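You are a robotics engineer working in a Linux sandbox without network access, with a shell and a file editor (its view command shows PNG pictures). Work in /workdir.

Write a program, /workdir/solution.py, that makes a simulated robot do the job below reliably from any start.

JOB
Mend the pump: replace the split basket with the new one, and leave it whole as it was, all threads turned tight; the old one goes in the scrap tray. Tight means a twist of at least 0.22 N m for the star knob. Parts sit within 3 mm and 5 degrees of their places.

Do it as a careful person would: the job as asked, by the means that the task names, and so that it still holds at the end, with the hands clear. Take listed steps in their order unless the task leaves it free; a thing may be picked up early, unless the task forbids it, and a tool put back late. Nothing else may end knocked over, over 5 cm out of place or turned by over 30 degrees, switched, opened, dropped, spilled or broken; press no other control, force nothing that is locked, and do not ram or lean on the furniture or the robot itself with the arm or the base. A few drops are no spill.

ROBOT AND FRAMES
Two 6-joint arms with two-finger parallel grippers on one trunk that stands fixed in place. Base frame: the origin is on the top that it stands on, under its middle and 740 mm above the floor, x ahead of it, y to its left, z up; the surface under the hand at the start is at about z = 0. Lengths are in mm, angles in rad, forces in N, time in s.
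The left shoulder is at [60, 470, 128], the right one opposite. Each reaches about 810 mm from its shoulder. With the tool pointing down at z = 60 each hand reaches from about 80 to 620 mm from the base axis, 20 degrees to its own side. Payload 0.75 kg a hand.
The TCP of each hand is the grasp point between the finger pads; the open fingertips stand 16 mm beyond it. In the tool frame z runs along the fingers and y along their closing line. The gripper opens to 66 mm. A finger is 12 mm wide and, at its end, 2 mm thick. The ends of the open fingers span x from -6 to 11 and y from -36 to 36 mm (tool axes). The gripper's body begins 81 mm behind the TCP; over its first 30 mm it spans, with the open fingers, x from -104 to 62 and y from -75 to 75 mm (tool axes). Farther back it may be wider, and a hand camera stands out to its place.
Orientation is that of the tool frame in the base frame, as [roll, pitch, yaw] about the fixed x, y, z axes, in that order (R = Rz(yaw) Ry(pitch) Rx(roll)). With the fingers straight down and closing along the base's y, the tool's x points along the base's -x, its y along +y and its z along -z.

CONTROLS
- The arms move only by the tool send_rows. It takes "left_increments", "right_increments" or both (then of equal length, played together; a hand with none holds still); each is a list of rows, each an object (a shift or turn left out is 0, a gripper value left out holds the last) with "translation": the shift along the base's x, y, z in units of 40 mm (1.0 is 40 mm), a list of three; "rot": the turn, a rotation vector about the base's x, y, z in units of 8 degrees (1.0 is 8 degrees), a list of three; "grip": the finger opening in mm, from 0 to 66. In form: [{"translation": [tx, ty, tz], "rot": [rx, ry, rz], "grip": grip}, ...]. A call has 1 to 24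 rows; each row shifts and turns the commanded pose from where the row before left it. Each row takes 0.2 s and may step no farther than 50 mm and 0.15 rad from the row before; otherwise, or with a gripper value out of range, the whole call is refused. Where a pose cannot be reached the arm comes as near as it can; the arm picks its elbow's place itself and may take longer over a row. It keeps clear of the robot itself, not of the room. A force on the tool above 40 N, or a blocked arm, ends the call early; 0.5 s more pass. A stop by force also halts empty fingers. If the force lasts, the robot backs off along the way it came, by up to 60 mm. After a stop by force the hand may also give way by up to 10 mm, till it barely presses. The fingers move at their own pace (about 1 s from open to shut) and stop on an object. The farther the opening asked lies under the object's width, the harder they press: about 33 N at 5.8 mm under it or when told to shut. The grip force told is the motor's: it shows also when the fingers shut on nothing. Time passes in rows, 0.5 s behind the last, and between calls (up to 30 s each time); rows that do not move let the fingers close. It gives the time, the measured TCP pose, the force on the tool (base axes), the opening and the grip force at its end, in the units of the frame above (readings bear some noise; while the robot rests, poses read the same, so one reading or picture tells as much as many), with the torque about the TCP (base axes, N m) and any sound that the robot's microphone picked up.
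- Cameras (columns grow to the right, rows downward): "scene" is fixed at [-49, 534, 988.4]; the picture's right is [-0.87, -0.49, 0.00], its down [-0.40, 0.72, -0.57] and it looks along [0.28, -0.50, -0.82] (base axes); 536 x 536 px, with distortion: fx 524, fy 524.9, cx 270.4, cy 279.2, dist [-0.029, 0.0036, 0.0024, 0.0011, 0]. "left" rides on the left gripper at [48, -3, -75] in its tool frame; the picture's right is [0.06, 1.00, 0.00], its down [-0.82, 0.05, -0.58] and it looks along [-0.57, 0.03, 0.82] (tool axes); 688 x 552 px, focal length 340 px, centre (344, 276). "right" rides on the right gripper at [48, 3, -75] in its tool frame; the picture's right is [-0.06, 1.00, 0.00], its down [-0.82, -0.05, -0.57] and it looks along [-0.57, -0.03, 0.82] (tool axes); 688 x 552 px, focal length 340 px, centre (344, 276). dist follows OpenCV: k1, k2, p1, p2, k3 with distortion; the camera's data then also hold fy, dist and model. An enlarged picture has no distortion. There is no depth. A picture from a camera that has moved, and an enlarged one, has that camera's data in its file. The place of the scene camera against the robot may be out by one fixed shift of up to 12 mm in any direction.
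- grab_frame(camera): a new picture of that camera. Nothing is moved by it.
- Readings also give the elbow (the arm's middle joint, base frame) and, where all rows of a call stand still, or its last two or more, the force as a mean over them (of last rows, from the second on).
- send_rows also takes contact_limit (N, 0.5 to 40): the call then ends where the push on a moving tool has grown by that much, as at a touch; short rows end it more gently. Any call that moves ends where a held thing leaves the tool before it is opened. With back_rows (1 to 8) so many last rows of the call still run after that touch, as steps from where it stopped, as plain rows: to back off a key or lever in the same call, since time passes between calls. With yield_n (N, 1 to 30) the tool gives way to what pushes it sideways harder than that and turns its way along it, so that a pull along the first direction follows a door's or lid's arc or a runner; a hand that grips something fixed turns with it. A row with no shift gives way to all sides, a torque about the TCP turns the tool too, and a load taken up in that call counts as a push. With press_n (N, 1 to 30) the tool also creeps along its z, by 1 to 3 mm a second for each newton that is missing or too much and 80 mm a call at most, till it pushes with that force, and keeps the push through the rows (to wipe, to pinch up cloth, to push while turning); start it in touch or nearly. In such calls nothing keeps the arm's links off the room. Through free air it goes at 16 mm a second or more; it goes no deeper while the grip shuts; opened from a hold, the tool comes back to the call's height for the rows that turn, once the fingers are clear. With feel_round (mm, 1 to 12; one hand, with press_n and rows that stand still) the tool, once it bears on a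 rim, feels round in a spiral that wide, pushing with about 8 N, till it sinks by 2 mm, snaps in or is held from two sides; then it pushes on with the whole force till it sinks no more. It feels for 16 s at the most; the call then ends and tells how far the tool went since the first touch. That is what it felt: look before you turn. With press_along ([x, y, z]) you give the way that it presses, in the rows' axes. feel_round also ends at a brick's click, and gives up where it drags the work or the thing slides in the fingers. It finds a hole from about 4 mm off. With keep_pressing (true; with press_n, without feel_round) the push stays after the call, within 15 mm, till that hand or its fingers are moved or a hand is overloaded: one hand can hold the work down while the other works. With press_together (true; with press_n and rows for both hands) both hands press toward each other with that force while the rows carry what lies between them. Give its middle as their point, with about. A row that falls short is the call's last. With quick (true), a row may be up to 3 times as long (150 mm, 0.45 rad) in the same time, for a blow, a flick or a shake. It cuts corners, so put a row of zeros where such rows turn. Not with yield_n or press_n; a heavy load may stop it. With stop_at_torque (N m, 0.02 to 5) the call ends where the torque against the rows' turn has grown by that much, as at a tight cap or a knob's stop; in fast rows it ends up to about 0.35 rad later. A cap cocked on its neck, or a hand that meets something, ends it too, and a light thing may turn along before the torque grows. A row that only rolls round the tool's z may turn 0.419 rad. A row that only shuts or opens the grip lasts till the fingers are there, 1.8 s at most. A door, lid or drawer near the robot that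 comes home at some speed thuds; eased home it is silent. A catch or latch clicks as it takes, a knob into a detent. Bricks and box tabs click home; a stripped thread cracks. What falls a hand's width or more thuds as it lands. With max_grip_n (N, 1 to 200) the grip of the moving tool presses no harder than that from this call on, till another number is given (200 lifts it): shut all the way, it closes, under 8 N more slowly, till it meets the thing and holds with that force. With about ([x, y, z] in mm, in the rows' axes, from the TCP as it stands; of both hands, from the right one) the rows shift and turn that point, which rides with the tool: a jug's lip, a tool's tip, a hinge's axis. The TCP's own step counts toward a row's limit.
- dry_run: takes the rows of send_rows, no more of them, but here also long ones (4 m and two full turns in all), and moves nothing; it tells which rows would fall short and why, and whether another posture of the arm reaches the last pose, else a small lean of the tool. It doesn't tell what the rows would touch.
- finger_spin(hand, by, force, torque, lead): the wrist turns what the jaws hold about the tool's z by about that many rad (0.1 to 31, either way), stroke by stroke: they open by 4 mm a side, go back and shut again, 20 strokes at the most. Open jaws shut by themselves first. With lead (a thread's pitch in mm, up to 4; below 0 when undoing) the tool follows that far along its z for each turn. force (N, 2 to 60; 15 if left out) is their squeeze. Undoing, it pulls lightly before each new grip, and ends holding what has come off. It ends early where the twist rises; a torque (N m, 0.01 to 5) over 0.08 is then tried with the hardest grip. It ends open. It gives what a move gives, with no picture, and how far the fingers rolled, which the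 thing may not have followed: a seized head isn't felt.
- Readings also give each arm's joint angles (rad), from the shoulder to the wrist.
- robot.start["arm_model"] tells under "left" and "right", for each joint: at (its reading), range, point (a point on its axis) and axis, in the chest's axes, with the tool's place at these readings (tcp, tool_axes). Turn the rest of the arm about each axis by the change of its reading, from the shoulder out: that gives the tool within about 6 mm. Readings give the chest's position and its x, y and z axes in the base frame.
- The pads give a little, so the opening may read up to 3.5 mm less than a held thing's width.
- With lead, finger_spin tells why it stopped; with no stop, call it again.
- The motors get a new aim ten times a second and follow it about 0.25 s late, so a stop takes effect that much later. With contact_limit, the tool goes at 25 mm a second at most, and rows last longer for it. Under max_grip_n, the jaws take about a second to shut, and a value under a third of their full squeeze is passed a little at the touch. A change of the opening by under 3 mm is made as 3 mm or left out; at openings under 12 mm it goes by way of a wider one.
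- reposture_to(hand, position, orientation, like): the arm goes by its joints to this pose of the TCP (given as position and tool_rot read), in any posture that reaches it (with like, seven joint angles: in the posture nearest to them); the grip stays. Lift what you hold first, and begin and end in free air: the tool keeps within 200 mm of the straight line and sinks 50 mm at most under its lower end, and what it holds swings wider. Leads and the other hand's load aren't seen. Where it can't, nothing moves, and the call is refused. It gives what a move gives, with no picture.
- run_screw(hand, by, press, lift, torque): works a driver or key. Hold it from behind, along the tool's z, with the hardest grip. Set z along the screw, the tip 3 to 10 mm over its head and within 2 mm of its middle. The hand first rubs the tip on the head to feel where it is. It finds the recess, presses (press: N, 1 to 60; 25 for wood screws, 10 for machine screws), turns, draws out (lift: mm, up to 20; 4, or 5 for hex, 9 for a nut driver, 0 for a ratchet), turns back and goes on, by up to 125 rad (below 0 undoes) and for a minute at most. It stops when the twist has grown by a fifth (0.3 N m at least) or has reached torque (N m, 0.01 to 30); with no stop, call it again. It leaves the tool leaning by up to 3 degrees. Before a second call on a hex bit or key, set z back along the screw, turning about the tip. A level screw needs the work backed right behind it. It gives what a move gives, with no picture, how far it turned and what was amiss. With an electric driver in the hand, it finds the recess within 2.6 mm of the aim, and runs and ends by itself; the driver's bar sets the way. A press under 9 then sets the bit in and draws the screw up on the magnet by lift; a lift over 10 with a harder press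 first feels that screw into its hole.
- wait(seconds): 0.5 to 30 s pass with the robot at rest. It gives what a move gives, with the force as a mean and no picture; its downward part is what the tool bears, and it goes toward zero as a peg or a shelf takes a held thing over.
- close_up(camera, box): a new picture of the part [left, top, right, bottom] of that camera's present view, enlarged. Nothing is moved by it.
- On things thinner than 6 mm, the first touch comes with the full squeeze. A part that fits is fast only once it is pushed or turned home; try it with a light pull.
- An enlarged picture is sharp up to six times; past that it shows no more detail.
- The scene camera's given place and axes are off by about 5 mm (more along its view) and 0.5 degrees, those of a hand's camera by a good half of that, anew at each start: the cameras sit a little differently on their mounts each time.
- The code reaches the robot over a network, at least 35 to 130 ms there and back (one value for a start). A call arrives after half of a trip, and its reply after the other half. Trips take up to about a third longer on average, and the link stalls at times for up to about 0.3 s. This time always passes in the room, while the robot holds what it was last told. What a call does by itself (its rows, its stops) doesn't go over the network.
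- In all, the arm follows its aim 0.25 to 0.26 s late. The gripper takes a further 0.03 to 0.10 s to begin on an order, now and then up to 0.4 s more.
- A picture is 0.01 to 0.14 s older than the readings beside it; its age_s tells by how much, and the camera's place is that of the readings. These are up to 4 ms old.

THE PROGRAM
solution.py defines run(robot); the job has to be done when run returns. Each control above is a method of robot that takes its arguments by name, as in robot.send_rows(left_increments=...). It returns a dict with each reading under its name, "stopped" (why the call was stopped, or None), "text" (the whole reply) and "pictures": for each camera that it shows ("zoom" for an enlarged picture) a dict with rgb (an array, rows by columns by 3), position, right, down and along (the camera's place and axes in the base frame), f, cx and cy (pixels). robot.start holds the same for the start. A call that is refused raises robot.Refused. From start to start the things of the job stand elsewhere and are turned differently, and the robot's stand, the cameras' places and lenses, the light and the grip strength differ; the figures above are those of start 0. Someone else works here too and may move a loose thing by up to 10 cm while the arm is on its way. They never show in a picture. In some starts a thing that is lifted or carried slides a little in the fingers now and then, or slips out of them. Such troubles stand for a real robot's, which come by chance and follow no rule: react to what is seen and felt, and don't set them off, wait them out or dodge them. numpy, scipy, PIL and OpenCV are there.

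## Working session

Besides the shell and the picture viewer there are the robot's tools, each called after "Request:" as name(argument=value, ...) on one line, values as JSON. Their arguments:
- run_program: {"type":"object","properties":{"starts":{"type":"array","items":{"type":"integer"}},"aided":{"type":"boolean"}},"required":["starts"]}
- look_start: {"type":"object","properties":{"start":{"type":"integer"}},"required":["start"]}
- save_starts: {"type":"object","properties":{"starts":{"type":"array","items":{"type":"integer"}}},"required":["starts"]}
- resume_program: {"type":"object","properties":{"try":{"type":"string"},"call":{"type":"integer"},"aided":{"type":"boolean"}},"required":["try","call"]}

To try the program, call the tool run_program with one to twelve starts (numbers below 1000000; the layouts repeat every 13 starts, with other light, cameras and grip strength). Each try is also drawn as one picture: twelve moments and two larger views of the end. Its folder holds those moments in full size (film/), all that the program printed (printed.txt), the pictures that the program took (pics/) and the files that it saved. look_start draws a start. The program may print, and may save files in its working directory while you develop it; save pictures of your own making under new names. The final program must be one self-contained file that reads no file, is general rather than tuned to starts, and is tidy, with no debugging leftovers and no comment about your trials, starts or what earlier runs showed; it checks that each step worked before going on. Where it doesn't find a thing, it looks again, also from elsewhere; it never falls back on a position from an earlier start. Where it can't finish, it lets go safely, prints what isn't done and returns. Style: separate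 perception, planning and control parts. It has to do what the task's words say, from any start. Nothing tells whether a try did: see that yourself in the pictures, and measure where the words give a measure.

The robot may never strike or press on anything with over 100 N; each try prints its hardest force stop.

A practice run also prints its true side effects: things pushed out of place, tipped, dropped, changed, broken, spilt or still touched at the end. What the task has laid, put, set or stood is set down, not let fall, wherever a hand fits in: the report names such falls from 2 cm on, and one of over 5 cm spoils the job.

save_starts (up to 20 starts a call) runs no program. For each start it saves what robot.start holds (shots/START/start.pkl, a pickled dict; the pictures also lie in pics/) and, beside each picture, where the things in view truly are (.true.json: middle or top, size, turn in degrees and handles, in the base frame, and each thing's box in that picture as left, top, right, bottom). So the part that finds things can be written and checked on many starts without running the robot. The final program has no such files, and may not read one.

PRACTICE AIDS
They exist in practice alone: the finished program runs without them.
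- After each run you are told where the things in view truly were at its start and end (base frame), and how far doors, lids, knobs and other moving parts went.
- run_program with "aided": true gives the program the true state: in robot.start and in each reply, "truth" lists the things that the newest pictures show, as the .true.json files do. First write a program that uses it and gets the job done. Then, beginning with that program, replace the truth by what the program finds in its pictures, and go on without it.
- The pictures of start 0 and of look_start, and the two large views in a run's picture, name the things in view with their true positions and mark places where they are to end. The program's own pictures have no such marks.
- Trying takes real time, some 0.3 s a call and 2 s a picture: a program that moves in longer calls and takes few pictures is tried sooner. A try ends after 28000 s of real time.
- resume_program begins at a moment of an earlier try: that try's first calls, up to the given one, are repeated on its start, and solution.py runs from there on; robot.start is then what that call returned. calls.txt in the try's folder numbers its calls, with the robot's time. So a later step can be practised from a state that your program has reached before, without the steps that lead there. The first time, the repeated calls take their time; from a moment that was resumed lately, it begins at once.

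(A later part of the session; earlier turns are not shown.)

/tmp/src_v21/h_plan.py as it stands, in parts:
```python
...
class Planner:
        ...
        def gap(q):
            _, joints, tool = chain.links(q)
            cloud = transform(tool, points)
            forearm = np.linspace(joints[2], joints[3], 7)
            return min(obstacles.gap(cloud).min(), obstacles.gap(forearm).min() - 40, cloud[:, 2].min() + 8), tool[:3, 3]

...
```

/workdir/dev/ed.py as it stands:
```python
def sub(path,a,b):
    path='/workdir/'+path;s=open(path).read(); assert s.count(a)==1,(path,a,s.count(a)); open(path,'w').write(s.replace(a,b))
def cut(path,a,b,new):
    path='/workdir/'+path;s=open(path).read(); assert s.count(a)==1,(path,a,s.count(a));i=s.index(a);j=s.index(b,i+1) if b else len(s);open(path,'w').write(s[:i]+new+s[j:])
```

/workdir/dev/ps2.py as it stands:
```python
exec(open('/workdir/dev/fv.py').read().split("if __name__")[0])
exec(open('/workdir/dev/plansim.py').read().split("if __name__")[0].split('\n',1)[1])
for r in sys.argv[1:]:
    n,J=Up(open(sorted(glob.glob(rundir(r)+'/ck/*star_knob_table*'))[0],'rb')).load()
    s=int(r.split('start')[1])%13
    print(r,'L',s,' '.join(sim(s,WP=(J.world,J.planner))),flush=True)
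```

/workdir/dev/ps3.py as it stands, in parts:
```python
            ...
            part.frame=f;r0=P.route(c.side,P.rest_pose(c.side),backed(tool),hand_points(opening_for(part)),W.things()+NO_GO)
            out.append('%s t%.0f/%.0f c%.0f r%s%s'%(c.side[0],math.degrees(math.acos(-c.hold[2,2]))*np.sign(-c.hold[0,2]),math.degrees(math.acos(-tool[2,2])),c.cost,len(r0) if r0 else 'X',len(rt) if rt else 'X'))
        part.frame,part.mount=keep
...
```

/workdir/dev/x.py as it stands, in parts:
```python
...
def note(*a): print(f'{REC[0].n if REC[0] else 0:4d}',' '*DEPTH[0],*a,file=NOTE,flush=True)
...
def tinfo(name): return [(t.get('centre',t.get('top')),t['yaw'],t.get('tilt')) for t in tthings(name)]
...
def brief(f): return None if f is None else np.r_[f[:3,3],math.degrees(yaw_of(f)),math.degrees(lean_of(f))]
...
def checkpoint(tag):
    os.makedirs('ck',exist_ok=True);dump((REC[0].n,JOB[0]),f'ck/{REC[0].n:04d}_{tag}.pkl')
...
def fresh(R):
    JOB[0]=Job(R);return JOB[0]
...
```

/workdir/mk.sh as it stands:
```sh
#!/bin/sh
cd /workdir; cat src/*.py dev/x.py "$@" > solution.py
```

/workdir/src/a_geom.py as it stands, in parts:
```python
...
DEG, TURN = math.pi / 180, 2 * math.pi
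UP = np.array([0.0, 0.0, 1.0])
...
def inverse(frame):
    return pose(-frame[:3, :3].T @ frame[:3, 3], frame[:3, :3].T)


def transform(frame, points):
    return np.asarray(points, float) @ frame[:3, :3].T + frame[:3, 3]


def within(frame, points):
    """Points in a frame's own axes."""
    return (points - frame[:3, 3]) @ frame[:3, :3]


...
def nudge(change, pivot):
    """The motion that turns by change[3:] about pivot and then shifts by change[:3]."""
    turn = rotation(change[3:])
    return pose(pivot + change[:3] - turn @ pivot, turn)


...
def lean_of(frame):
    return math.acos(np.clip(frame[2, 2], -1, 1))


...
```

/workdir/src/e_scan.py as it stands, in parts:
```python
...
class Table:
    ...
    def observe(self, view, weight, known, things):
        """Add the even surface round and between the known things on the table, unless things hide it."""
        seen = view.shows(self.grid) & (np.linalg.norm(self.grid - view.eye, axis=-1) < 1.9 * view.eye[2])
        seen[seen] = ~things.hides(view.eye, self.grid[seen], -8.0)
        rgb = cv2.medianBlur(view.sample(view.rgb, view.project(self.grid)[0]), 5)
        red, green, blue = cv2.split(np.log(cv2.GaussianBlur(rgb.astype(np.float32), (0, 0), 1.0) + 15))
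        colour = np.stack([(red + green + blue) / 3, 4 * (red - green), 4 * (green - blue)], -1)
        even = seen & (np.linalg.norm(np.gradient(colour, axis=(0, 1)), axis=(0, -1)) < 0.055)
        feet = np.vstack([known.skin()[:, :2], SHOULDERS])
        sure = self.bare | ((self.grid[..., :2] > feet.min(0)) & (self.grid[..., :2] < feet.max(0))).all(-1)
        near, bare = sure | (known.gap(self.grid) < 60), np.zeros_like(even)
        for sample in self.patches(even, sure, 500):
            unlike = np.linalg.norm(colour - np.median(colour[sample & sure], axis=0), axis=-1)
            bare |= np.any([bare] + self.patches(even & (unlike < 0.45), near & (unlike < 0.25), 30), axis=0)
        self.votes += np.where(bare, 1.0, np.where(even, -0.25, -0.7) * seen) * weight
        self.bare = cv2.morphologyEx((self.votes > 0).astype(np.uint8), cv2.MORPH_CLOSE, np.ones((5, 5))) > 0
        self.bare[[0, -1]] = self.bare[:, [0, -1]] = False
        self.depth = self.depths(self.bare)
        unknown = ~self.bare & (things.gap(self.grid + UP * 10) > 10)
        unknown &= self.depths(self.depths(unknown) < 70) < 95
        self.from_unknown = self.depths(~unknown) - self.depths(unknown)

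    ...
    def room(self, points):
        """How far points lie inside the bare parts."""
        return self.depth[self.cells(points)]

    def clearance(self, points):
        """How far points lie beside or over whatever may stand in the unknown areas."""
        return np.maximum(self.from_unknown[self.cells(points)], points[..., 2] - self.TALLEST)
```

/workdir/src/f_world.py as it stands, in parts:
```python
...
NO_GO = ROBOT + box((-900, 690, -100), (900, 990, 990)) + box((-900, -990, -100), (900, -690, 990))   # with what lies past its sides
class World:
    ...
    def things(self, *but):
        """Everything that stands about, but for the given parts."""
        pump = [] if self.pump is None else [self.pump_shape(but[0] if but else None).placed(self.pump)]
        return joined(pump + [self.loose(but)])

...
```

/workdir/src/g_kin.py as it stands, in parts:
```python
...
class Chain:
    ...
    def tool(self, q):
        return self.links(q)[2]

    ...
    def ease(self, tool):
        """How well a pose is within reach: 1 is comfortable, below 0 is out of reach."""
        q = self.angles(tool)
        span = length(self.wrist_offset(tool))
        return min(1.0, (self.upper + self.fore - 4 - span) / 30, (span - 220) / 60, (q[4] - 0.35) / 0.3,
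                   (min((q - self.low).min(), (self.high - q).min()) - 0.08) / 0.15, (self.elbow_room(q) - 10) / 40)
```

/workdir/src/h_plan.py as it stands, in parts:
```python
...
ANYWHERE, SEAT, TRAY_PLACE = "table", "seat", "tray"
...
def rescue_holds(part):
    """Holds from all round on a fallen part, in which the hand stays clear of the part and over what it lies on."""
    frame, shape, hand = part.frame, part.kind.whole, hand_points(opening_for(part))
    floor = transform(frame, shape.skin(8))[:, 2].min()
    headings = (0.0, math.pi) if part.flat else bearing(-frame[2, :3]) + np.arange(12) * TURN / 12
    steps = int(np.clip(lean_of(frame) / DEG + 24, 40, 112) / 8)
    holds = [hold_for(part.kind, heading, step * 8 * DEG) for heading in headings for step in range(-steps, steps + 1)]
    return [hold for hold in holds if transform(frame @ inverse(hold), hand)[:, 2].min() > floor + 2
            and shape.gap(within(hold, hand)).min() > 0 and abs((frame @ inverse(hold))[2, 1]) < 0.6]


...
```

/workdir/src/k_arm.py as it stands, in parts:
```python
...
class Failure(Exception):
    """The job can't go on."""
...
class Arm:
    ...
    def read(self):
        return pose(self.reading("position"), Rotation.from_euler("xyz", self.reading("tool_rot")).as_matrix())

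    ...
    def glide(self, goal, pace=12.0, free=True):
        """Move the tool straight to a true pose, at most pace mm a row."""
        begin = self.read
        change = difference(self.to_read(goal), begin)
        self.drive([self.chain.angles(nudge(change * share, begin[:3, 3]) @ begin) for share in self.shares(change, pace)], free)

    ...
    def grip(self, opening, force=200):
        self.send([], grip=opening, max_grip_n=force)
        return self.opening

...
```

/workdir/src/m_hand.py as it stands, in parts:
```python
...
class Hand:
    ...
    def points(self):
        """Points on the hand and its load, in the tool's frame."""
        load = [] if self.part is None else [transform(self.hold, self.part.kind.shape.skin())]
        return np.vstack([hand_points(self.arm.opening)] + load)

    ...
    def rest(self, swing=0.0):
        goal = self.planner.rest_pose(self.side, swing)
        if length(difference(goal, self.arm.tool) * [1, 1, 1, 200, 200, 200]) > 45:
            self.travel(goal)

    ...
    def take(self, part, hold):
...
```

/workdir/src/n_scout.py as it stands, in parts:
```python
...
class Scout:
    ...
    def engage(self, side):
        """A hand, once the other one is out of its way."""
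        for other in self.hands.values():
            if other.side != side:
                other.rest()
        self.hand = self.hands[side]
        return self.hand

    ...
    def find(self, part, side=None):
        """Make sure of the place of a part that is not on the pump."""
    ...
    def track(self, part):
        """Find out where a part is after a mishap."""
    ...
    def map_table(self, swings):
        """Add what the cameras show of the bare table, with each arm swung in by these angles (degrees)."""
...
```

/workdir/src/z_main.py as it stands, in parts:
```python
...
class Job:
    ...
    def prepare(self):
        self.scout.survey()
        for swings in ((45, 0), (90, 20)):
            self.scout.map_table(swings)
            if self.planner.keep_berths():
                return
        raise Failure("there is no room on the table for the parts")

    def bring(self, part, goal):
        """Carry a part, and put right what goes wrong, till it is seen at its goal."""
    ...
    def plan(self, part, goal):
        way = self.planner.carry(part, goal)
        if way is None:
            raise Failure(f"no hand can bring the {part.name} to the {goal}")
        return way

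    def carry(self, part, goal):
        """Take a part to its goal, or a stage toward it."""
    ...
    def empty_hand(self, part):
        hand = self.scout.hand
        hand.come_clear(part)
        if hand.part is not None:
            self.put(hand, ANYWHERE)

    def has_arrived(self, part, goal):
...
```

```bash
cd /workdir && python3 - <<'E'
exec(open('dev/ed.py').read())
sub('src/h_plan.py','''    return [hold for hold in holds if transform(frame @ inverse(hold), hand)[:, 2].min() > floor + 2
            and shape.gap(within(hold, hand)).min() > 0 and abs((frame @ inverse(hold))[2, 1]) < 0.6]
''','''    return [hold for hold in holds
            if transform(frame @ inverse(hold), hand)[:, 2].min() > floor + 2 and shape.gap(within(hold, hand)).min() > 0]
''')
sub('dev/ps3.py',"out.append('%s t%.0f/%.0f c%.0f r%s%s'%(c.side[0],","out.append('%s l%.0f t%.0f/%.0f c%.0f r%s%s'%(c.side[0],lean_of(dst)/DEG,")
E
(timeout 550 python3 dev/ps3.py k $(ls runs | grep 027_) > /tmp/k.txt 2>&1 & timeout 550 python3 dev/ps3.py K $(ls runs | grep 027_) > /tmp/K.txt 2>&1; wait); cut -c1-230 /tmp/k.txt /tmp/K.txt
```

```text
0 r l0 t32/25 c70 r11 | r l0 t32/25 c71 r11 | r l0 t-32/25 c72 r12 | r l0 t32/25 c69 r11 | r l0 t-32/25 c78 r22 | r l0 t-40/17 c105 r11 5s
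1 l l0 t32/25 c86 r11 | l l0 t-32/25 c80 r11 | l l0 t32/25 c98 r11 | l l0 t-32/25 c76 r11 | l l0 t32/25 c74 r11 | l l0 t-32/25 c74 r12 6s
2 r l0 t32/25 c72 r11 | r l0 t-32/25 c75 r12 | r l0 t-32/25 c78 r12 | NONE(509,-165 y-136 gap58) | NONE(625,-170 y-77 gap174) | r l0 t32/25 c78 r11 4s
3 r l0 t-32/25 c82 r11 | r l16 t64/7 c139 r11 | r l0 t40/17 c92 r11 | r l0 t-32/25 c74 r11 | NONE(682,-249 y131 gap177) | r l0 t24/33 c70 r12 5s
4 r l0 t24/33 c78 r21 | NONE(83,-50 y-2 gap37) | NONE(20,-93 y-87 gap34) | r l12 t-56/1 c138 r23 | NONE(99,-114 y-98 gap57) | NONE(66,-91 y-40 gap52) 7s
5 NONE(524,-332 y84 gap36) | r l32 t80/23 c186 r12 | r l0 t40/17 c91 r12 | r l8 t-48/9 c118 r12 | r l8 t56/1 c129 r12 | r l8 t56/1 c127 r11 4s
6 r l8 t56/1 c151 r22 | r l0 t40/17 c115 r11 | r l0 t-40/17 c110 r22 | NONE(421,-214 y104 gap57) | r l0 t-32/25 c84 r21 | r l16 t64/7 c166 r11 11s
7 r l12 t-56/1 c152 r23 | l l0 t24/33 c84 r12 | r l0 t-40/17 c103 r24 | l l8 t-48/9 c124 r12 | l l0 t-32/25 c77 r21 | l l12 t-56/1 c150 r22 27s
8 r l0 t-40/17 c111 r34 | l l0 t40/17 c99 r31 | r l0 t-32/25 c82 r23 | l l12 t-56/1 c163 r3X | l l0 t32/25 c87 r32 | l l16 t64/7 c149 r32 38s
9 l l28 t-72/15 c181 r11 | l l20 t-64/7 c176 r22 | NONE(192,186 y-14 gap19) | l l8 t-48/9 c132 r12 | l l0 t24/33 c100 r11 | l l28 t-72/15 c174 r11 13s
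10 r l8 t-48/9 c116 r11 | r l0 t48/9 c111 r21 | r l0 t-16/41 c96 r22 | l l0 t-32/25 c80 r22 | r l0 t-24/33 c78 r12 | r l28 t-72/15 c162 r21 7s
11 l l8 t-48/9 c122 r12 | l l0 t40/17 c102 r11 | l l0 t32/25 c77 r22 | NONE(319,280 y-44 gap53) | l l0 t-40/17 c104 r11 | NONE(382,190 y147 gap37) 4s
0 r l8 t56/34 c125 r11 | r l8 t-48/42 c124 r11 | r l20 t-64/26 c146 r12 | r l0 t48/42 c120 r11 | r l8 t-48/42 c120 r12 | r l28 t-72/18 c175 r11 4s
1 l l8 t56/34 c140 r11 | l l8 t-48/42 c117 r21 | l l16 t64/26 c168 r11 | l l8 t-48/42 c116 r21 | l l8 t-48/42 c115 r12 | l l8 t-48/42 c119 r12 5s
2 r l8 t56/34 c129 r11 | r l8 t-48/42 c115 r22 | r l20 t-64/26 c152 r12 | NONE(511,-163 y-136 gap58) | NONE(625,-168 y-77 gap173) | r l8 t56/34 c136 r11 5s
3 r l8 t-48/42 c125 r22 | r l48 t96/6 c203 r11 | r l24 t72/18 c163 r11 | r l8 t-48/42 c117 r11 | NONE(684,-251 y131 gap180) | r l8 t-48/42 c115 r11 7s
4 r l8 t-48/42 c130 r23 | NONE(81,-50 y-2 gap35) | NONE(20,-90 y-87 gap36) | r l48 t-88/2 c197 r23 | NONE(100,-112 y-98 gap58) | NONE(141,-182 y-15 gap6) 11s
5 r l64 t-104/14 c234 r11 | r l0 t48/42 c132 r21 | NONE(592,-194 y96 gap162) | r l24 t72/18 c162 r12 | r l48 t-88/2 c189 r11 | r l40 t88/2 c195 r12 8s
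6 r l28 t-72/18 c197 r12 | r l40 t88/2 c219 r22 | r l32 t80/10 c191 r11 | r l28 t-72/18 c180 r22 | NONE(421,-216 y104 gap57) | r l12 t-56/34 c144 r13 18s
7 l l8 t-48/42 c119 r22 | l l36 t-80/10 c178 r22 | l l8 t-48/42 c128 r12 | r l48 t-88/2 c211 r23 | l l8 t-48/42 c118 r12 | r l28 t-72/18 c172 r24 25s
8 r l28 t-72/18 c178 r34 | l l0 t48/42 c130 r32 | l l56 t-96/6 c208 r31 | r l28 t-72/18 c182 r34 | l l24 t72/18 c170 r31 | r l12 t-56/34 c140 r23 51s
9 l l28 t-72/18 c192 r23 | l l16 t64/26 c171 r12 | l l12 t-56/34 c157 r12 | l l56 t-96/6 c227 r11 | l l72 t-112/22 c257 r11 | l l56 t-96/6 c238 r21 15s
10 r l8 t-48/42 c116 r11 | r l8 t-48/42 c115 r12 | r l16 t64/26 c153 r22 | NONE(441,76 y170 gap12) | r l32 t80/10 c183 r11 | r l32 t80/10 c176 r21 7s
11 l l8 t-48/42 c137 r11 | NONE(384,206 y-152 gap35) | l l36 t-80/10 c194 r12 | l l28 t-72/18 c172 r21 | l l8 t-48/42 c127 r22 | NONE(317,281 y-44 gap53) 6s
```

```bash
cd /workdir && python3 - <<'E'
exec(open('dev/ed.py').read())
sub('src/z_main.py','''        way = self.planner.carry(part, goal)
        if way is None:
            raise Failure(f"no hand can bring the {part.name} to the {goal}")
        return way
''','''        """The way to carry a part; where there is none, the table is looked over for more room."""
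        way = self.planner.carry(part, goal)
        if way is None:
            self.scout.map_table((70, 35, 0))
            way = self.planner.carry(part, goal)
        if way is None:
            raise Failure(f"no hand can bring the {part.name} to the {goal}")
        return way
''')
sub('src/e_scan.py','''        near, bare = sure | (known.gap(self.grid) < 60), np.zeros_like(even)
''','''        beside = known.gap(self.grid + UP)
        near, bare = sure | (beside < 60), beside < 0
''')
sub('src/e_scan.py','"""Add the even surface round and between the known things on the table, unless things hide it."""','"""Add the even surface under, round and between the known things on the table, unless things hide it."""')
E
cat > dev/rec1.py <<'E'
RNG=np.random.default_rng()
def topple(job,part):
    note('===== TOPPLE',part.name);checkpoint('topple')
    way=job.plan(part,ANYWHERE);job.scout.find(part,way.side);way=job.plan(part,ANYWHERE)
    hand=job.scout.engage(way.side);hand.take(part,way.hold);arm=hand.arm;ob=job.world.things()+NO_GO
    for _ in range(100):
        a=RNG.uniform(0,TURN);goal=nudge(np.r_[0,0,RNG.uniform(0,20),np.array([math.cos(a),math.sin(a),0])*RNG.uniform(36,46)*DEG],arm.tool[:3,3])@arm.tool
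        pts=transform(goal,hand.points())
        if arm.chain.ease(goal)>.2 and ob.gap(pts).min()>12 and pts[:,2].min()>8 and job.world.table.clearance(pts).min()>0: break
    arm.glide(goal);note('DROP',part.name,brief(arm.tool@hand.hold));arm.grip(66);arm.grip(0)
    try:
        job.empty_hand(part);job.scout.track(part)
    except Mishap as e:
        job.empty_hand(part);job.scout.track(part)
    checkpoint('toppled')
    if not job.has_arrived(part,ANYWHERE): job.bring(part,ANYWHERE)
    note('===== RECOVERED',part.name,brief(part.frame),tinfo(part.name))
def main(R):
    job=fresh(R);job.prepare();w=job.world
    for part in (w.new,w.knobs[0]):
        try:
            if part.mount is not None: job.bring(part,ANYWHERE)
            for _ in range(2): topple(job,part)
        except (Failure,Mishap) as e:
            note('FAILED',repr(e));print('FAILED',part.name,e);checkpoint('failed')
            with suppress(Failure,Mishap): job.empty_hand(part)
    for h in job.hands.values(): h.rest()
E
./mk.sh dev/rec1.py && python3 dev/ps2.py 027_start52 027_start58 027_start63 | cut -c1-260
```

```text
027_start52 L 0 True kno:r16c35@480,-440/2 kno:l0c10@120,120/2 bar:l20c27@340,460/3 lid:r16c15@440,-200/3 bas:l28c25/2 bas:r20c26/2 lid:r16c15/3 bar:l16c31/3 kno:r16c36/2 kno:l0c11/2 leaf61 27s
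027_start58 L 6 True kno:r20c42@480,-140/2 kno:r0c11@260,-360/4 bar:r4c15@100,-100/3 lid:r16c14@140,120/2 bas:l28c26/2 bas:r20c25/3 lid:r16c14/2 bar:r8c15/3 kno:r20c45/2 kno:r0c20/3 leaf1000 26s
027_start63 L 11 True kno:l0c11@400,260/4 kno:l0c7@420,480/3 bar:l0c5@340,540/3 lid:l4c5@340,380/3 bas:l0c59R/4 bas:r0c19/2 bas:l4c27/4 lid:l4c5/3 bar:l0c6/3 kno:l0c14/4 kno:l0c14/3 leaf1000 42s
```

Request:
run_program(starts=[84,81,78,87,89,83], aided=true)

```text
start 84: the program ran to its end; ended at 539 s after 205 calls; force stops 0; side effects: none; picture: runs/029_start84/film.png
truly, at the start (base frame, mm): pool pump middle [272.0, -103.0, 117.0], turned -85.0 degrees; new basket middle [339.0, -468.0, 64.0], turned -84.0 degrees; strainer lid middle [265.0, -30.0, 184.0], turned -85.0 degrees; clamp bar middle [265.0, -30.0, 216.0], turned 5.0 degrees; star knob middle [182.0, -38.0, 237.0], turned -85.0 degrees; star knob middle [349.0, -22.0, 237.0], turned -85.0 degrees; split basket middle [265.0, -30.0, 117.0], turned -85.0 degrees; scrap tray top [400.0, 185.0, 4.0], turned -90.0 degrees; garden sliding door middle [567.0, 763.0, 394.0], slid to 1250.0 (shut 0.0, open 1250.0); scrap tray middle [400.0, 185.0, 18.0], turned -90.0 degrees
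truly, at the end (base frame, mm): pool pump middle [272.0, -103.0, 117.0], turned -85.0 degrees; new basket middle [450.0, -371.0, 64.0], turned -87.0 degrees; strainer lid middle [265.0, -30.0, 184.0], turned -85.0 degrees; clamp bar middle [265.0, -30.0, 216.0], turned 6.0 degrees; star knob middle [182.0, -38.0, 237.0], turned -85.0 degrees; star knob middle [487.0, -80.0, 15.0], turned -50.0 degrees; split basket middle [265.0, -30.0, 117.0], turned -85.0 degrees; scrap tray top [400.0, 185.0, 4.0], turned -90.0 degrees; garden sliding door middle [567.0, 763.0, 394.0], slid to 1250.0 (shut 0.0, open 1250.0)
truly, parts that move: garden sliding door slides from 0 (shut) to 1250 (open) mm: 1250 at the start, 1250 to 1250 on the way, 1250 at the end
FAILED star knob the star knob is not where it was
real 553 steps left 10

start 81: the program ran to its end; ended at 794 s after 302 calls; force stops 0; side effects: none; picture: runs/029_start81/film.png
truly, at the start (base frame, mm): pool pump middle [199.0, -110.0, 117.0], turned -98.0 degrees; new basket middle [459.0, -138.0, 64.0], turned 78.0 degrees; strainer lid middle [209.0, -38.0, 184.0], turned -98.0 degrees; clamp bar middle [209.0, -38.0, 216.0], turned -8.0 degrees; star knob middle [126.0, -27.0, 237.0], turned -98.0 degrees; star knob middle [292.0, -49.0, 237.0], turned -98.0 degrees; split basket middle [209.0, -38.0, 117.0], turned -98.0 degrees; scrap tray top [431.0, 130.0, 4.0], turned 73.0 degrees; leaflet middle [644.0, 360.0, 133.0], turned -91.0 degrees
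truly, at the end (base frame, mm): pool pump middle [200.0, -110.0, 117.0], turned -98.0 degrees; new basket middle [406.0, -126.0, 64.0], turned 39.0 degrees; strainer lid middle [209.0, -38.0, 184.0], turned -98.0 degrees; clamp bar middle [209.0, -38.0, 216.0], turned -7.0 degrees; star knob middle [126.0, -27.0, 237.0], turned -98.0 degrees; star knob middle [365.0, -175.0, 15.0], turned 80.0 degrees; split basket middle [209.0, -38.0, 117.0], turned -98.0 degrees; scrap tray top [431.0, 133.0, 4.0], turned 74.0 degrees; leaflet middle [644.0, 360.0, 133.0], turned -91.0 degrees
FAILED star knob no hand can bring the star knob to the table
real 903 steps left 10

start 78: the program ran to its end; ended at 609 s after 248 calls; force stops 1, the hardest at 50 N; side effects: none; picture: runs/029_start78/film.png
truly, at the start (base frame, mm): pool pump middle [240.0, -79.0, 117.0], turned -102.0 degrees; new basket middle [305.0, -381.0, 64.0], turned -6.0 degrees; strainer lid middle [255.0, -8.0, 184.0], turned -102.0 degrees; clamp bar middle [255.0, -8.0, 216.0], turned -12.0 degrees; star knob middle [173.0, 10.0, 237.0], turned -102.0 degrees; star knob middle [337.0, -25.0, 237.0], turned -102.0 degrees; split basket middle [255.0, -8.0, 117.0], turned -102.0 degrees; scrap tray top [300.0, 235.0, 4.0], turned -90.0 degrees; garden sliding door middle [467.0, 813.0, 394.0], slid to 1250.0 (shut 0.0, open 1250.0); scrap tray middle [300.0, 235.0, 18.0], turned -90.0 degrees; leaflet middle [529.0, 191.0, 133.0], turned -92.0 degrees
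truly, at the end (base frame, mm): pool pump middle [240.0, -79.0, 117.0], turned -102.0 degrees; new basket middle [337.0, -329.0, 64.0], turned -9.0 degrees; strainer lid middle [255.0, -8.0, 184.0], turned -102.0 degrees; clamp bar middle [255.0, -7.0, 216.0], turned -12.0 degrees; star knob middle [173.0, 10.0, 237.0], turned -102.0 degrees; star knob middle [361.0, -425.0, 15.0], turned 87.0 degrees; split basket middle [255.0, -8.0, 117.0], turned -102.0 degrees; scrap tray top [300.0, 235.0, 4.0], turned -90.0 degrees; garden sliding door middle [467.0, 813.0, 394.0], slid to 1250.0 (shut 0.0, open 1250.0); scrap tray middle [300.0, 235.0, 18.0], turned -90.0 degrees; leaflet middle [529.0, 191.0, 133.0], turned -92.0 degrees
truly, parts that move: garden sliding door slides from 0 (shut) to 1250 (open) mm: 1250 at the start, 1250 to 1250 on the way, 1250 at the end
FAILED new basket stopped in row 6 (right hand): the force on the tool passed its limit at 50 N (the readings are from after the stop); the commanded pose is now the measured one
real 619 steps left 10

start 87: the program ran to its end; ended at 514 s after 229 calls; force stops 0; side effects: none; picture: runs/029_start87/film.png
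truly, at the start (base frame, mm): pool pump middle [186.0, 13.0, 117.0], turned -88.0 degrees; new basket middle [383.0, -212.0, 64.0], turned -4.0 degrees; strainer lid middle [184.0, 86.0, 184.0], turned -88.0 degrees; clamp bar middle [184.0, 86.0, 216.0], turned 2.0 degrees; star knob middle [100.0, 83.0, 237.0], turned -88.0 degrees; star knob middle [268.0, 88.0, 237.0], turned -88.0 degrees; split basket middle [184.0, 86.0, 117.0], turned -88.0 degrees; scrap tray top [400.0, 285.0, 4.0], turned -90.0 degrees; scrap tray middle [400.0, 285.0, 18.0], turned -90.0 degrees
truly, at the end (base frame, mm): pool pump middle [186.0, 13.0, 117.0], turned -88.0 degrees; new basket middle [351.0, -49.0, 46.0], turned -11.0 degrees; strainer lid middle [184.0, 86.0, 184.0], turned -88.0 degrees; clamp bar middle [184.0, 86.0, 216.0], turned 2.0 degrees; star knob middle [100.0, 83.0, 237.0], turned -88.0 degrees; star knob middle [4.0, 102.0, 16.0], turned 164.0 degrees; split basket middle [184.0, 86.0, 117.0], turned -88.0 degrees; scrap tray top [400.0, 285.0, 4.0], turned -90.0 degrees; scrap tray middle [400.0, 285.0, 18.0], turned -90.0 degrees; leaflet middle [647.0, 344.0, 133.0], turned -95.0 degrees
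FAILED new basket no hand can bring the new basket to the table
FAILED star knob no hand can bring the star knob to the table
real 562 steps left 10

start 89: the program ran to its end; ended at 419 s after 181 calls; force stops 0; side effects: none; picture: runs/029_start89/film.png
truly, at the start (base frame, mm): pool pump middle [250.0, 153.0, 117.0], turned 135.0 degrees; new basket middle [-44.0, 135.0, 64.0], turned -27.0 degrees; strainer lid middle [302.0, 102.0, 184.0], turned 135.0 degrees; clamp bar middle [302.0, 102.0, 216.0], turned -135.0 degrees; star knob middle [361.0, 161.0, 237.0], turned 135.0 degrees; star knob middle [243.0, 42.0, 237.0], turned 135.0 degrees; split basket middle [302.0, 102.0, 117.0], turned 135.0 degrees; scrap tray top [0.0, -185.0, 4.0], turned 90.0 degrees
truly, at the end (base frame, mm): pool pump middle [250.0, 153.0, 117.0], turned 135.0 degrees; new basket middle [-25.0, 190.0, 64.0], turned 1.0 degrees; strainer lid middle [302.0, 101.0, 184.0], turned 135.0 degrees; clamp bar middle [302.0, 101.0, 216.0], turned -135.0 degrees; star knob middle [361.0, 161.0, 237.0], turned 135.0 degrees; star knob middle [402.0, 225.0, 16.0], turned -14.0 degrees; split basket middle [302.0, 101.0, 117.0], turned 135.0 degrees; scrap tray top [0.0, -185.0, 4.0], turned 90.0 degrees
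FAILED star knob no hand can bring the star knob to the table
real 453 steps left 10

start 83: the program ran to its end; ended at 784 s after 284 calls; force stops 0; side effects: none; picture: runs/029_start83/film.png
truly, at the start (base frame, mm): pool pump middle [191.0, -97.0, 117.0], turned -85.0 degrees; new basket middle [431.0, -334.0, 64.0], turned -77.0 degrees; strainer lid middle [184.0, -24.0, 184.0], turned -85.0 degrees; clamp bar middle [184.0, -24.0, 216.0], turned 5.0 degrees; star knob middle [101.0, -32.0, 237.0], turned -85.0 degrees; star knob middle [268.0, -16.0, 237.0], turned -85.0 degrees; split basket middle [184.0, -24.0, 117.0], turned -85.0 degrees; scrap tray top [400.0, 185.0, 4.0], turned -90.0 degrees; garden sliding door middle [567.0, 763.0, 394.0], slid to 1250.0 (shut 0.0, open 1250.0); scrap tray middle [400.0, 185.0, 18.0], turned -90.0 degrees
truly, at the end (base frame, mm): pool pump middle [192.0, -97.0, 117.0], turned -85.0 degrees; new basket middle [251.0, -358.0, 46.0], turned 154.0 degrees; strainer lid middle [185.0, -24.0, 184.0], turned -85.0 degrees; clamp bar middle [185.0, -24.0, 216.0], turned 5.0 degrees; star knob middle [102.0, -32.0, 237.0], turned -85.0 degrees; star knob middle [16.0, -157.0, 15.0], turned -8.0 degrees; split basket middle [185.0, -24.0, 117.0], turned -85.0 degrees; scrap tray top [400.0, 185.0, 4.0], turned -90.0 degrees; garden sliding door middle [567.0, 763.0, 394.0], slid to 1250.0 (shut 0.0, open 1250.0)
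truly, parts that move: garden sliding door slides from 0 (shut) to 1250 (open) mm: 1250 at the start, 1250 to 1250 on the way, 1250 at the end
FAILED new basket no hand can bring the new basket to the table
FAILED star knob the right arm fell short
real 904 steps left 10
```

```bash
cd /workdir && for s in 84 81 78; do echo "--- $s"; grep -E "=====|!!|REPLY|FAILED|DROP|INSPECT|plan |believed|Traceback|Error" runs/029_start$s/notes.txt | grep -v "torque grew" | uniq | sed -n '4,$p' | cut -c1-210 | awk '/TOPPLE/{f=1} f'; done | sed -E 's/ +/ /g' | head -150
```

```text
--- 84
 57 ===== TOPPLE new basket
 57 plan right tilt 0 cost 16 None
 59 new basket believed [ 399.7 -413.5 63. 80.9 0. ] true [([396.0, -409.0, 64.0], -97.0, 0)]
 59 plan right tilt 0 cost 16 None
 62 new basket believed [ 399.4 -411.7 63. 81.1 0. ] true [([396.0, -409.0, 64.0], -97.0, 0)]
 68 DROP new basket [ 458.4 -371.6 89.9 87.1 36. ]
 79 INSPECT True standing
 79 new basket believed [ 453.9 -374.6 63. 91.5 0. ] true [([450.0, -371.0, 64.0], -87.0, 0)]
 79 new basket believed [ 453.9 -374.6 63. 91.5 0. ] true [([450.0, -371.0, 64.0], -87.0, 0)]
 79 ===== RECOVERED new basket [ 453.9 -374.6 0. 91.5 0. ] [([450.0, -371.0, 64.0], -87.0, 0)]
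 79 ===== star knob table t 158.6 real 176
 80 plan right tilt 18 cost 38 None
 82 plan right tilt 18 cost 38 None
 85 star knob believed [352.8 -23.3 236.2 -86.6 0. ] true [([182.0, -38.0, 237.0], -85.0, 0), ([349.0, -22.0, 237.0], -85.0, 0)]
 114 star knob believed [352.7 -23.2 238.2 113.7 0. ] true [([182.0, -38.0, 237.0], -85.0, 0), ([349.0, -22.0, 239.0], 115.0, 0)]
 136 star knob believed [352.4 -23. 240.1 -49. 0. ] true [([182.0, -38.0, 237.0], -85.0, 0), ([349.0, -22.0, 241.0], -47.0, 0)]
 158 star knob believed [353. -23.1 242.1 150.4 0. ] true [([182.0, -38.0, 237.0], -85.0, 0), ([349.0, -22.0, 243.0], 152.0, 0)]
 197 star knob believed [ 501.9 -139.3 13.4 -50.2 0. ] true [([182.0, -38.0, 237.0], -85.0, 0), ([499.0, -138.0, 15.0], -49.0, 0)]
 197 ===== TOPPLE star knob
 197 plan right tilt 0 cost 2 None
 199 star knob believed [ 503.2 -142. 13.4 -50. 0. ] true [([182.0, -38.0, 237.0], -85.0, 0), ([499.0, -138.0, 15.0], -49.0, 0)]
 199 plan right tilt 0 cost 2 None
 202 !! Mishap see_closely the star knob is not where it was
 202 FAILED Mishap('the star knob is not where it was')
--- 81
 59 ===== TOPPLE new basket
 59 plan right tilt 8 cost 21 None
 61 new basket believed [407.7 -68.2 63. 92.9 0. ] true [([413.0, -75.0, 64.0], 92.0, 0)]
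 61 plan right tilt 8 cost 21 None
 64 new basket believed [407.7 -68.5 63. 92.8 0. ] true [([413.0, -75.0, 64.0], 92.0, 0)]
 70 DROP new basket [442.1 4.3 83.4 100.2 40.8]
 83 INSPECT True fallen
 83 new basket believed [ 458.7 -112.9 44.5 -154.3 81.8] true [([462.0, -122.0, 46.0], 22.0, 82)]
 83 new basket believed [ 458.7 -112.9 44.5 -154.3 81.8] true [([462.0, -122.0, 46.0], 22.0, 82)]
 83 ===== new basket table t 209.1 real 255
 84 plan right tilt 40 cost 55 None
 86 new basket believed [ 458.6 -112.9 45.9 -154. 81.8] true [([462.0, -122.0, 46.0], 22.0, 82)]
 86 plan right tilt 40 cost 55 None
 90 !! Mishap see_closely the new basket is not where it was
 98 INSPECT True fallen
 98 new basket believed [ 454.9 2.5 45.2 -100.6 81.1] true [([463.0, 0.0, 46.0], -95.0, 82)]
 98 new basket believed [ 454.9 2.5 45.2 -100.6 81.1] true [([463.0, 0.0, 46.0], -95.0, 82)]
 99 plan right tilt 64 cost 77 None
 102 new basket believed [ 457.2 7.7 46.6 -100.7 80.5] true [([463.0, 0.0, 46.0], -95.0, 82)]
 102 plan right tilt 64 cost 74 None
 105 new basket believed [456.5 9.3 45.4 -93.5 81.2] true [([463.0, 0.0, 46.0], -95.0, 82)]
 128 INSPECT True standing
 128 new basket believed [ 400.6 -119.6 63. 39.8 0. ] true [([405.0, -126.0, 64.0], 39.0, 0)]
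 128 new basket believed [ 400.6 -119.6 63. 39.8 0. ] true [([405.0, -126.0, 64.0], 39.0, 0)]
 128 ===== RECOVERED new basket [ 400.6 -119.6 0. 39.8 0. ] [([405.0, -126.0, 64.0], 39.0, 0)]
 128 ===== star knob table t 362.4 real 415
 129 plan right tilt 4 cost 21 None
 131 plan right tilt 4 cost 21 None
 134 star knob believed [286.8 -44. 236.5 -97.1 0. ] true [([126.0, -27.0, 237.0], -98.0, 0), ([292.0, -49.0, 237.0], -98.0, 0)]
 161 star knob believed [287.2 -44.2 238.7 173.7 0. ] true [([126.0, -27.0, 237.0], -98.0, 0), ([292.0, -49.0, 240.0], 173.0, 0)]
 180 star knob believed [287.2 -44.4 241. 85.2 0. ] true [([126.0, -27.0, 237.0], -98.0, 0), ([292.0, -49.0, 242.0], 85.0, 0)]
 201 star knob believed [287.5 -44.5 243.2 0.2 0. ] true [([126.0, -27.0, 237.0], -98.0, 0), ([293.0, -49.0, 244.0], 0.0, 0)]
 214 REPLY send_rows ['stopped in row 9 (right hand): the held thing left the tool; the commanded pose is now the measured one']
 214 !! Mishap send stopped in row 9 (right hand): the held thing left the tool; the commanded pose is now the measured one
 218 star knob believed [ 287.5 -44.5 243.9 -109. 0. ] true [([126.0, -27.0, 237.0], -98.0, 0), ([293.0, -49.0, 245.0], -110.0, 0)]
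 239 star knob believed [ 361. -238.5 13.4 -60.5 0. ] true [([126.0, -27.0, 237.0], -98.0, 0), ([363.0, -244.0, 15.0], -61.0, 0)]
 239 ===== TOPPLE star knob
 239 plan right tilt 4 cost 26 None
 241 star knob believed [ 360.7 -238.1 13.4 -60.7 0. ] true [([126.0, -27.0, 237.0], -98.0, 0), ([363.0, -244.0, 15.0], -61.0, 0)]
 241 plan right tilt 4 cost 26 None
 244 star knob believed [ 360.6 -238.3 13.4 -60.6 0. ] true [([126.0, -27.0, 237.0], -98.0, 0), ([363.0, -244.0, 15.0], -61.0, 0)]
 249 DROP star knob [ 353. -224.6 60.6 -60.3 36.8]
 260 INSPECT True standing
 260 star knob believed [ 353.3 -236.3 13.4 -2.3 0. ] true [([126.0, -27.0, 237.0], -98.0, 0), ([356.0, -242.0, 15.0], -63.0, 0)]
 260 star knob believed [ 353.3 -236.3 13.4 -2.3 0. ] true [([126.0, -27.0, 237.0], -98.0, 0), ([356.0, -242.0, 15.0], -63.0, 0)]
 260 ===== RECOVERED star knob [ 353.3 -236.3 0. -2.3 0. ] [([126.0, -27.0, 237.0], -98.0, 0), ([356.0, -242.0, 15.0], -63.0, 0)]
 260 ===== TOPPLE star knob
 260 plan right tilt 4 cost 26 None
 262 star knob believed [ 353.1 -236.3 13.4 -2.5 0. ] true [([126.0, -27.0, 237.0], -98.0, 0), ([356.0, -242.0, 15.0], -63.0, 0)]
 262 plan right tilt 4 cost 26 None
 265 star knob believed [ 352.9 -236.3 13.4 -2.2 0. ] true [([126.0, -27.0, 237.0], -98.0, 0), ([356.0, -242.0, 15.0], -63.0, 0)]
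 270 DROP star knob [ 339.4 -233. 47.6 0.9 39.5]
 281 INSPECT True fallen
 281 star knob believed [ 361. -169.1 4.5 20.9 3.2] true [([126.0, -27.0, 237.0], -98.0, 0), ([365.0, -175.0, 15.0], 80.0, 180)]
 281 star knob believed [ 361. -169.1 4.5 20.9 3.2] true [([126.0, -27.0, 237.0], -98.0, 0), ([365.0, -175.0, 15.0], 80.0, 180)]
 281 ===== star knob table t 759.1 real 865
 301 !! Failure plan no hand can bring the star knob to the table
 301 FAILED Failure('no hand can bring the star knob to the table')
--- 78
 56 ===== TOPPLE new basket
 56 plan right tilt 0 cost 18 None
 58 new basket believed [ 328.8 -329.5 63. 122.6 0. ] true [([327.0, -330.0, 64.0], -10.0, 0)]
 58 plan right tilt 0 cost 18 None
 61 new basket believed [ 328.6 -329.5 63. 121.9 0. ] true [([327.0, -330.0, 64.0], -10.0, 0)]
 62 REPLY send_rows ['stopped in row 6 (right hand): the force on the tool passed its limit at 50 N (the readings are from after the stop); the commanded pose is now the measured one']
 62 !! Mishap send stopped in row 6 (right hand): the force on the tool passed its limit at 50 N (the readings are from after the stop); the commanded pose is now the measured one
 62 FAILED Mishap('stopped in row 6 (right hand): the force on the tool passed its limit at 50 N (the readings are from after the stop); the commanded pose is now the measured one')
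 65 ===== star knob table t 126.7 real 140
 66 plan right tilt 16 cost 35 None
 68 plan right tilt 16 cost 35 None
 71 star knob believed [ 337.2 -24.8 236.4 -101.9 0. ] true [([173.0, 10.0, 237.0], -102.0, 0), ([337.0, -25.0, 237.0], -102.0, 0)]
 97 star knob believed [337.3 -24.8 238.5 133.1 0. ] true [([173.0, 10.0, 237.0], -102.0, 0), ([337.0, -25.0, 239.0], 133.0, 0)]
 119 star knob believed [337. -24.8 240.6 9.7 0. ] true [([173.0, 10.0, 237.0], -102.0, 0), ([337.0, -25.0, 241.0], 10.0, 0)]
 136 star knob believed [ 337.2 -24.8 242.7 -115.1 0. ] true [([173.0, 10.0, 237.0], -102.0, 0), ([337.0, -25.0, 244.0], -115.0, 0)]
 152 REPLY send_rows ['stopped in row 10 (right hand): the held thing left the tool; the commanded pose is now the measured one']
 152 !! Mishap send stopped in row 10 (right hand): the held thing left the tool; the commanded pose is now the measured one
 156 star knob believed [ 337.2 -24.8 243.9 -105.8 0. ] true [([173.0, 10.0, 237.0], -102.0, 0), ([337.0, -25.0, 245.0], -106.0, 0)]
 175 star knob believed [ 483.3 -440. 13.4 -108.3 0. ] true [([173.0, 10.0, 237.0], -102.0, 0), ([481.0, -441.0, 15.0], -108.0, 0)]
 175 ===== TOPPLE star knob
 175 plan right tilt 0 cost 0 None
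 177 star knob believed [ 483.4 -440.3 13.4 -108.4 0. ] true [([173.0, 10.0, 237.0], -102.0, 0), ([481.0, -441.0, 15.0], -108.0, 0)]
 177 plan right tilt 0 cost 0 None
 180 star knob believed [ 483.2 -440.2 13.4 -108.3 0. ] true [([173.0, 10.0, 237.0], -102.0, 0), ([481.0, -441.0, 15.0], -108.0, 0)]
 185 DROP star knob [ 472.1 -434.4 55.4 -109.7 37.6]
 196 INSPECT True fallen
 196 star knob believed [ 474.5 -447.5 22. -88.3 56. ] true [([173.0, 10.0, 237.0], -102.0, 0), ([474.0, -448.0, 16.0], -89.0, 56)]
 196 star knob believed [ 474.5 -447.5 22. -88.3 56. ] true [([173.0, 10.0, 237.0], -102.0, 0), ([474.0, -448.0, 16.0], -89.0, 56)]
 196 ===== star knob table t 517.7 real 529
 197 plan right tilt 24 cost 72 None
 199 star knob believed [ 474.9 -447.6 23. -88. 56.1] true [([173.0, 10.0, 237.0], -102.0, 0), ([474.0, -448.0, 16.0], -89.0, 56)]
 199 plan right tilt 24 cost 73 None
 202 star knob believed [ 476. -447.9 16.3 -90.1 56.4] true [([173.0, 10.0, 237.0], -102.0, 0), ([474.0, -448.0, 16.0], -89.0, 56)]
 225 INSPECT True standing
 225 star knob believed [ 482.2 -440.7 13.4 -17. 0. ] true [([173.0, 10.0, 237.0], -102.0, 0), ([480.0, -441.0, 15.0], 42.0, 0)]
 225 star knob believed [ 482.2 -440.7 13.4 -17. 0. ] true [([173.0, 10.0, 237.0], -102.0, 0), ([480.0, -441.0, 15.0], 42.0, 0)]
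 225 ===== RECOVERED star knob [ 482.2 -440.7 0. -17. 0. ] [([173.0, 10.0, 237.0], -102.0, 0), ([480.0, -441.0, 15.0], 42.0, 0)]
 225 ===== TOPPLE star knob
 225 plan right tilt 0 cost 0 None
 227 star knob believed [ 481.9 -440.8 13.4 -17.6 0. ] true [([173.0, 10.0, 237.0], -102.0, 0), ([480.0, -441.0, 15.0], 42.0, 0)]
 227 plan right tilt 0 cost 0 None
 230 star knob believed [ 481.7 -440.4 13.4 -17.7 0. ] true [([173.0, 10.0, 237.0], -102.0, 0), ([480.0, -441.0, 15.0], 42.0, 0)]
 236 DROP star knob [ 469. -453.5 67.7 -24.7 45.1]
 247 INSPECT True standing
 247 star knob believed [ 361.7 -425. 13.4 27.4 0. ] true [([173.0, 10.0, 237.0], -102.0, 0), ([361.0, -425.0, 15.0], 87.0, 180)]
 247 star knob believed [ 361.7 -425. 13.4 27.4 0. ] true [([173.0, 10.0, 237.0], -102.0, 0), ([361.0, -425.0, 15.0], 87.0, 180)]
 247 ===== RECOVERED star knob [ 361.7 -425. 0. 27.4 0. ] [([173.0, 10.0, 237.0], -102.0, 0), ([361.0, -425.0, 15.0], 87.0, 180)]
```

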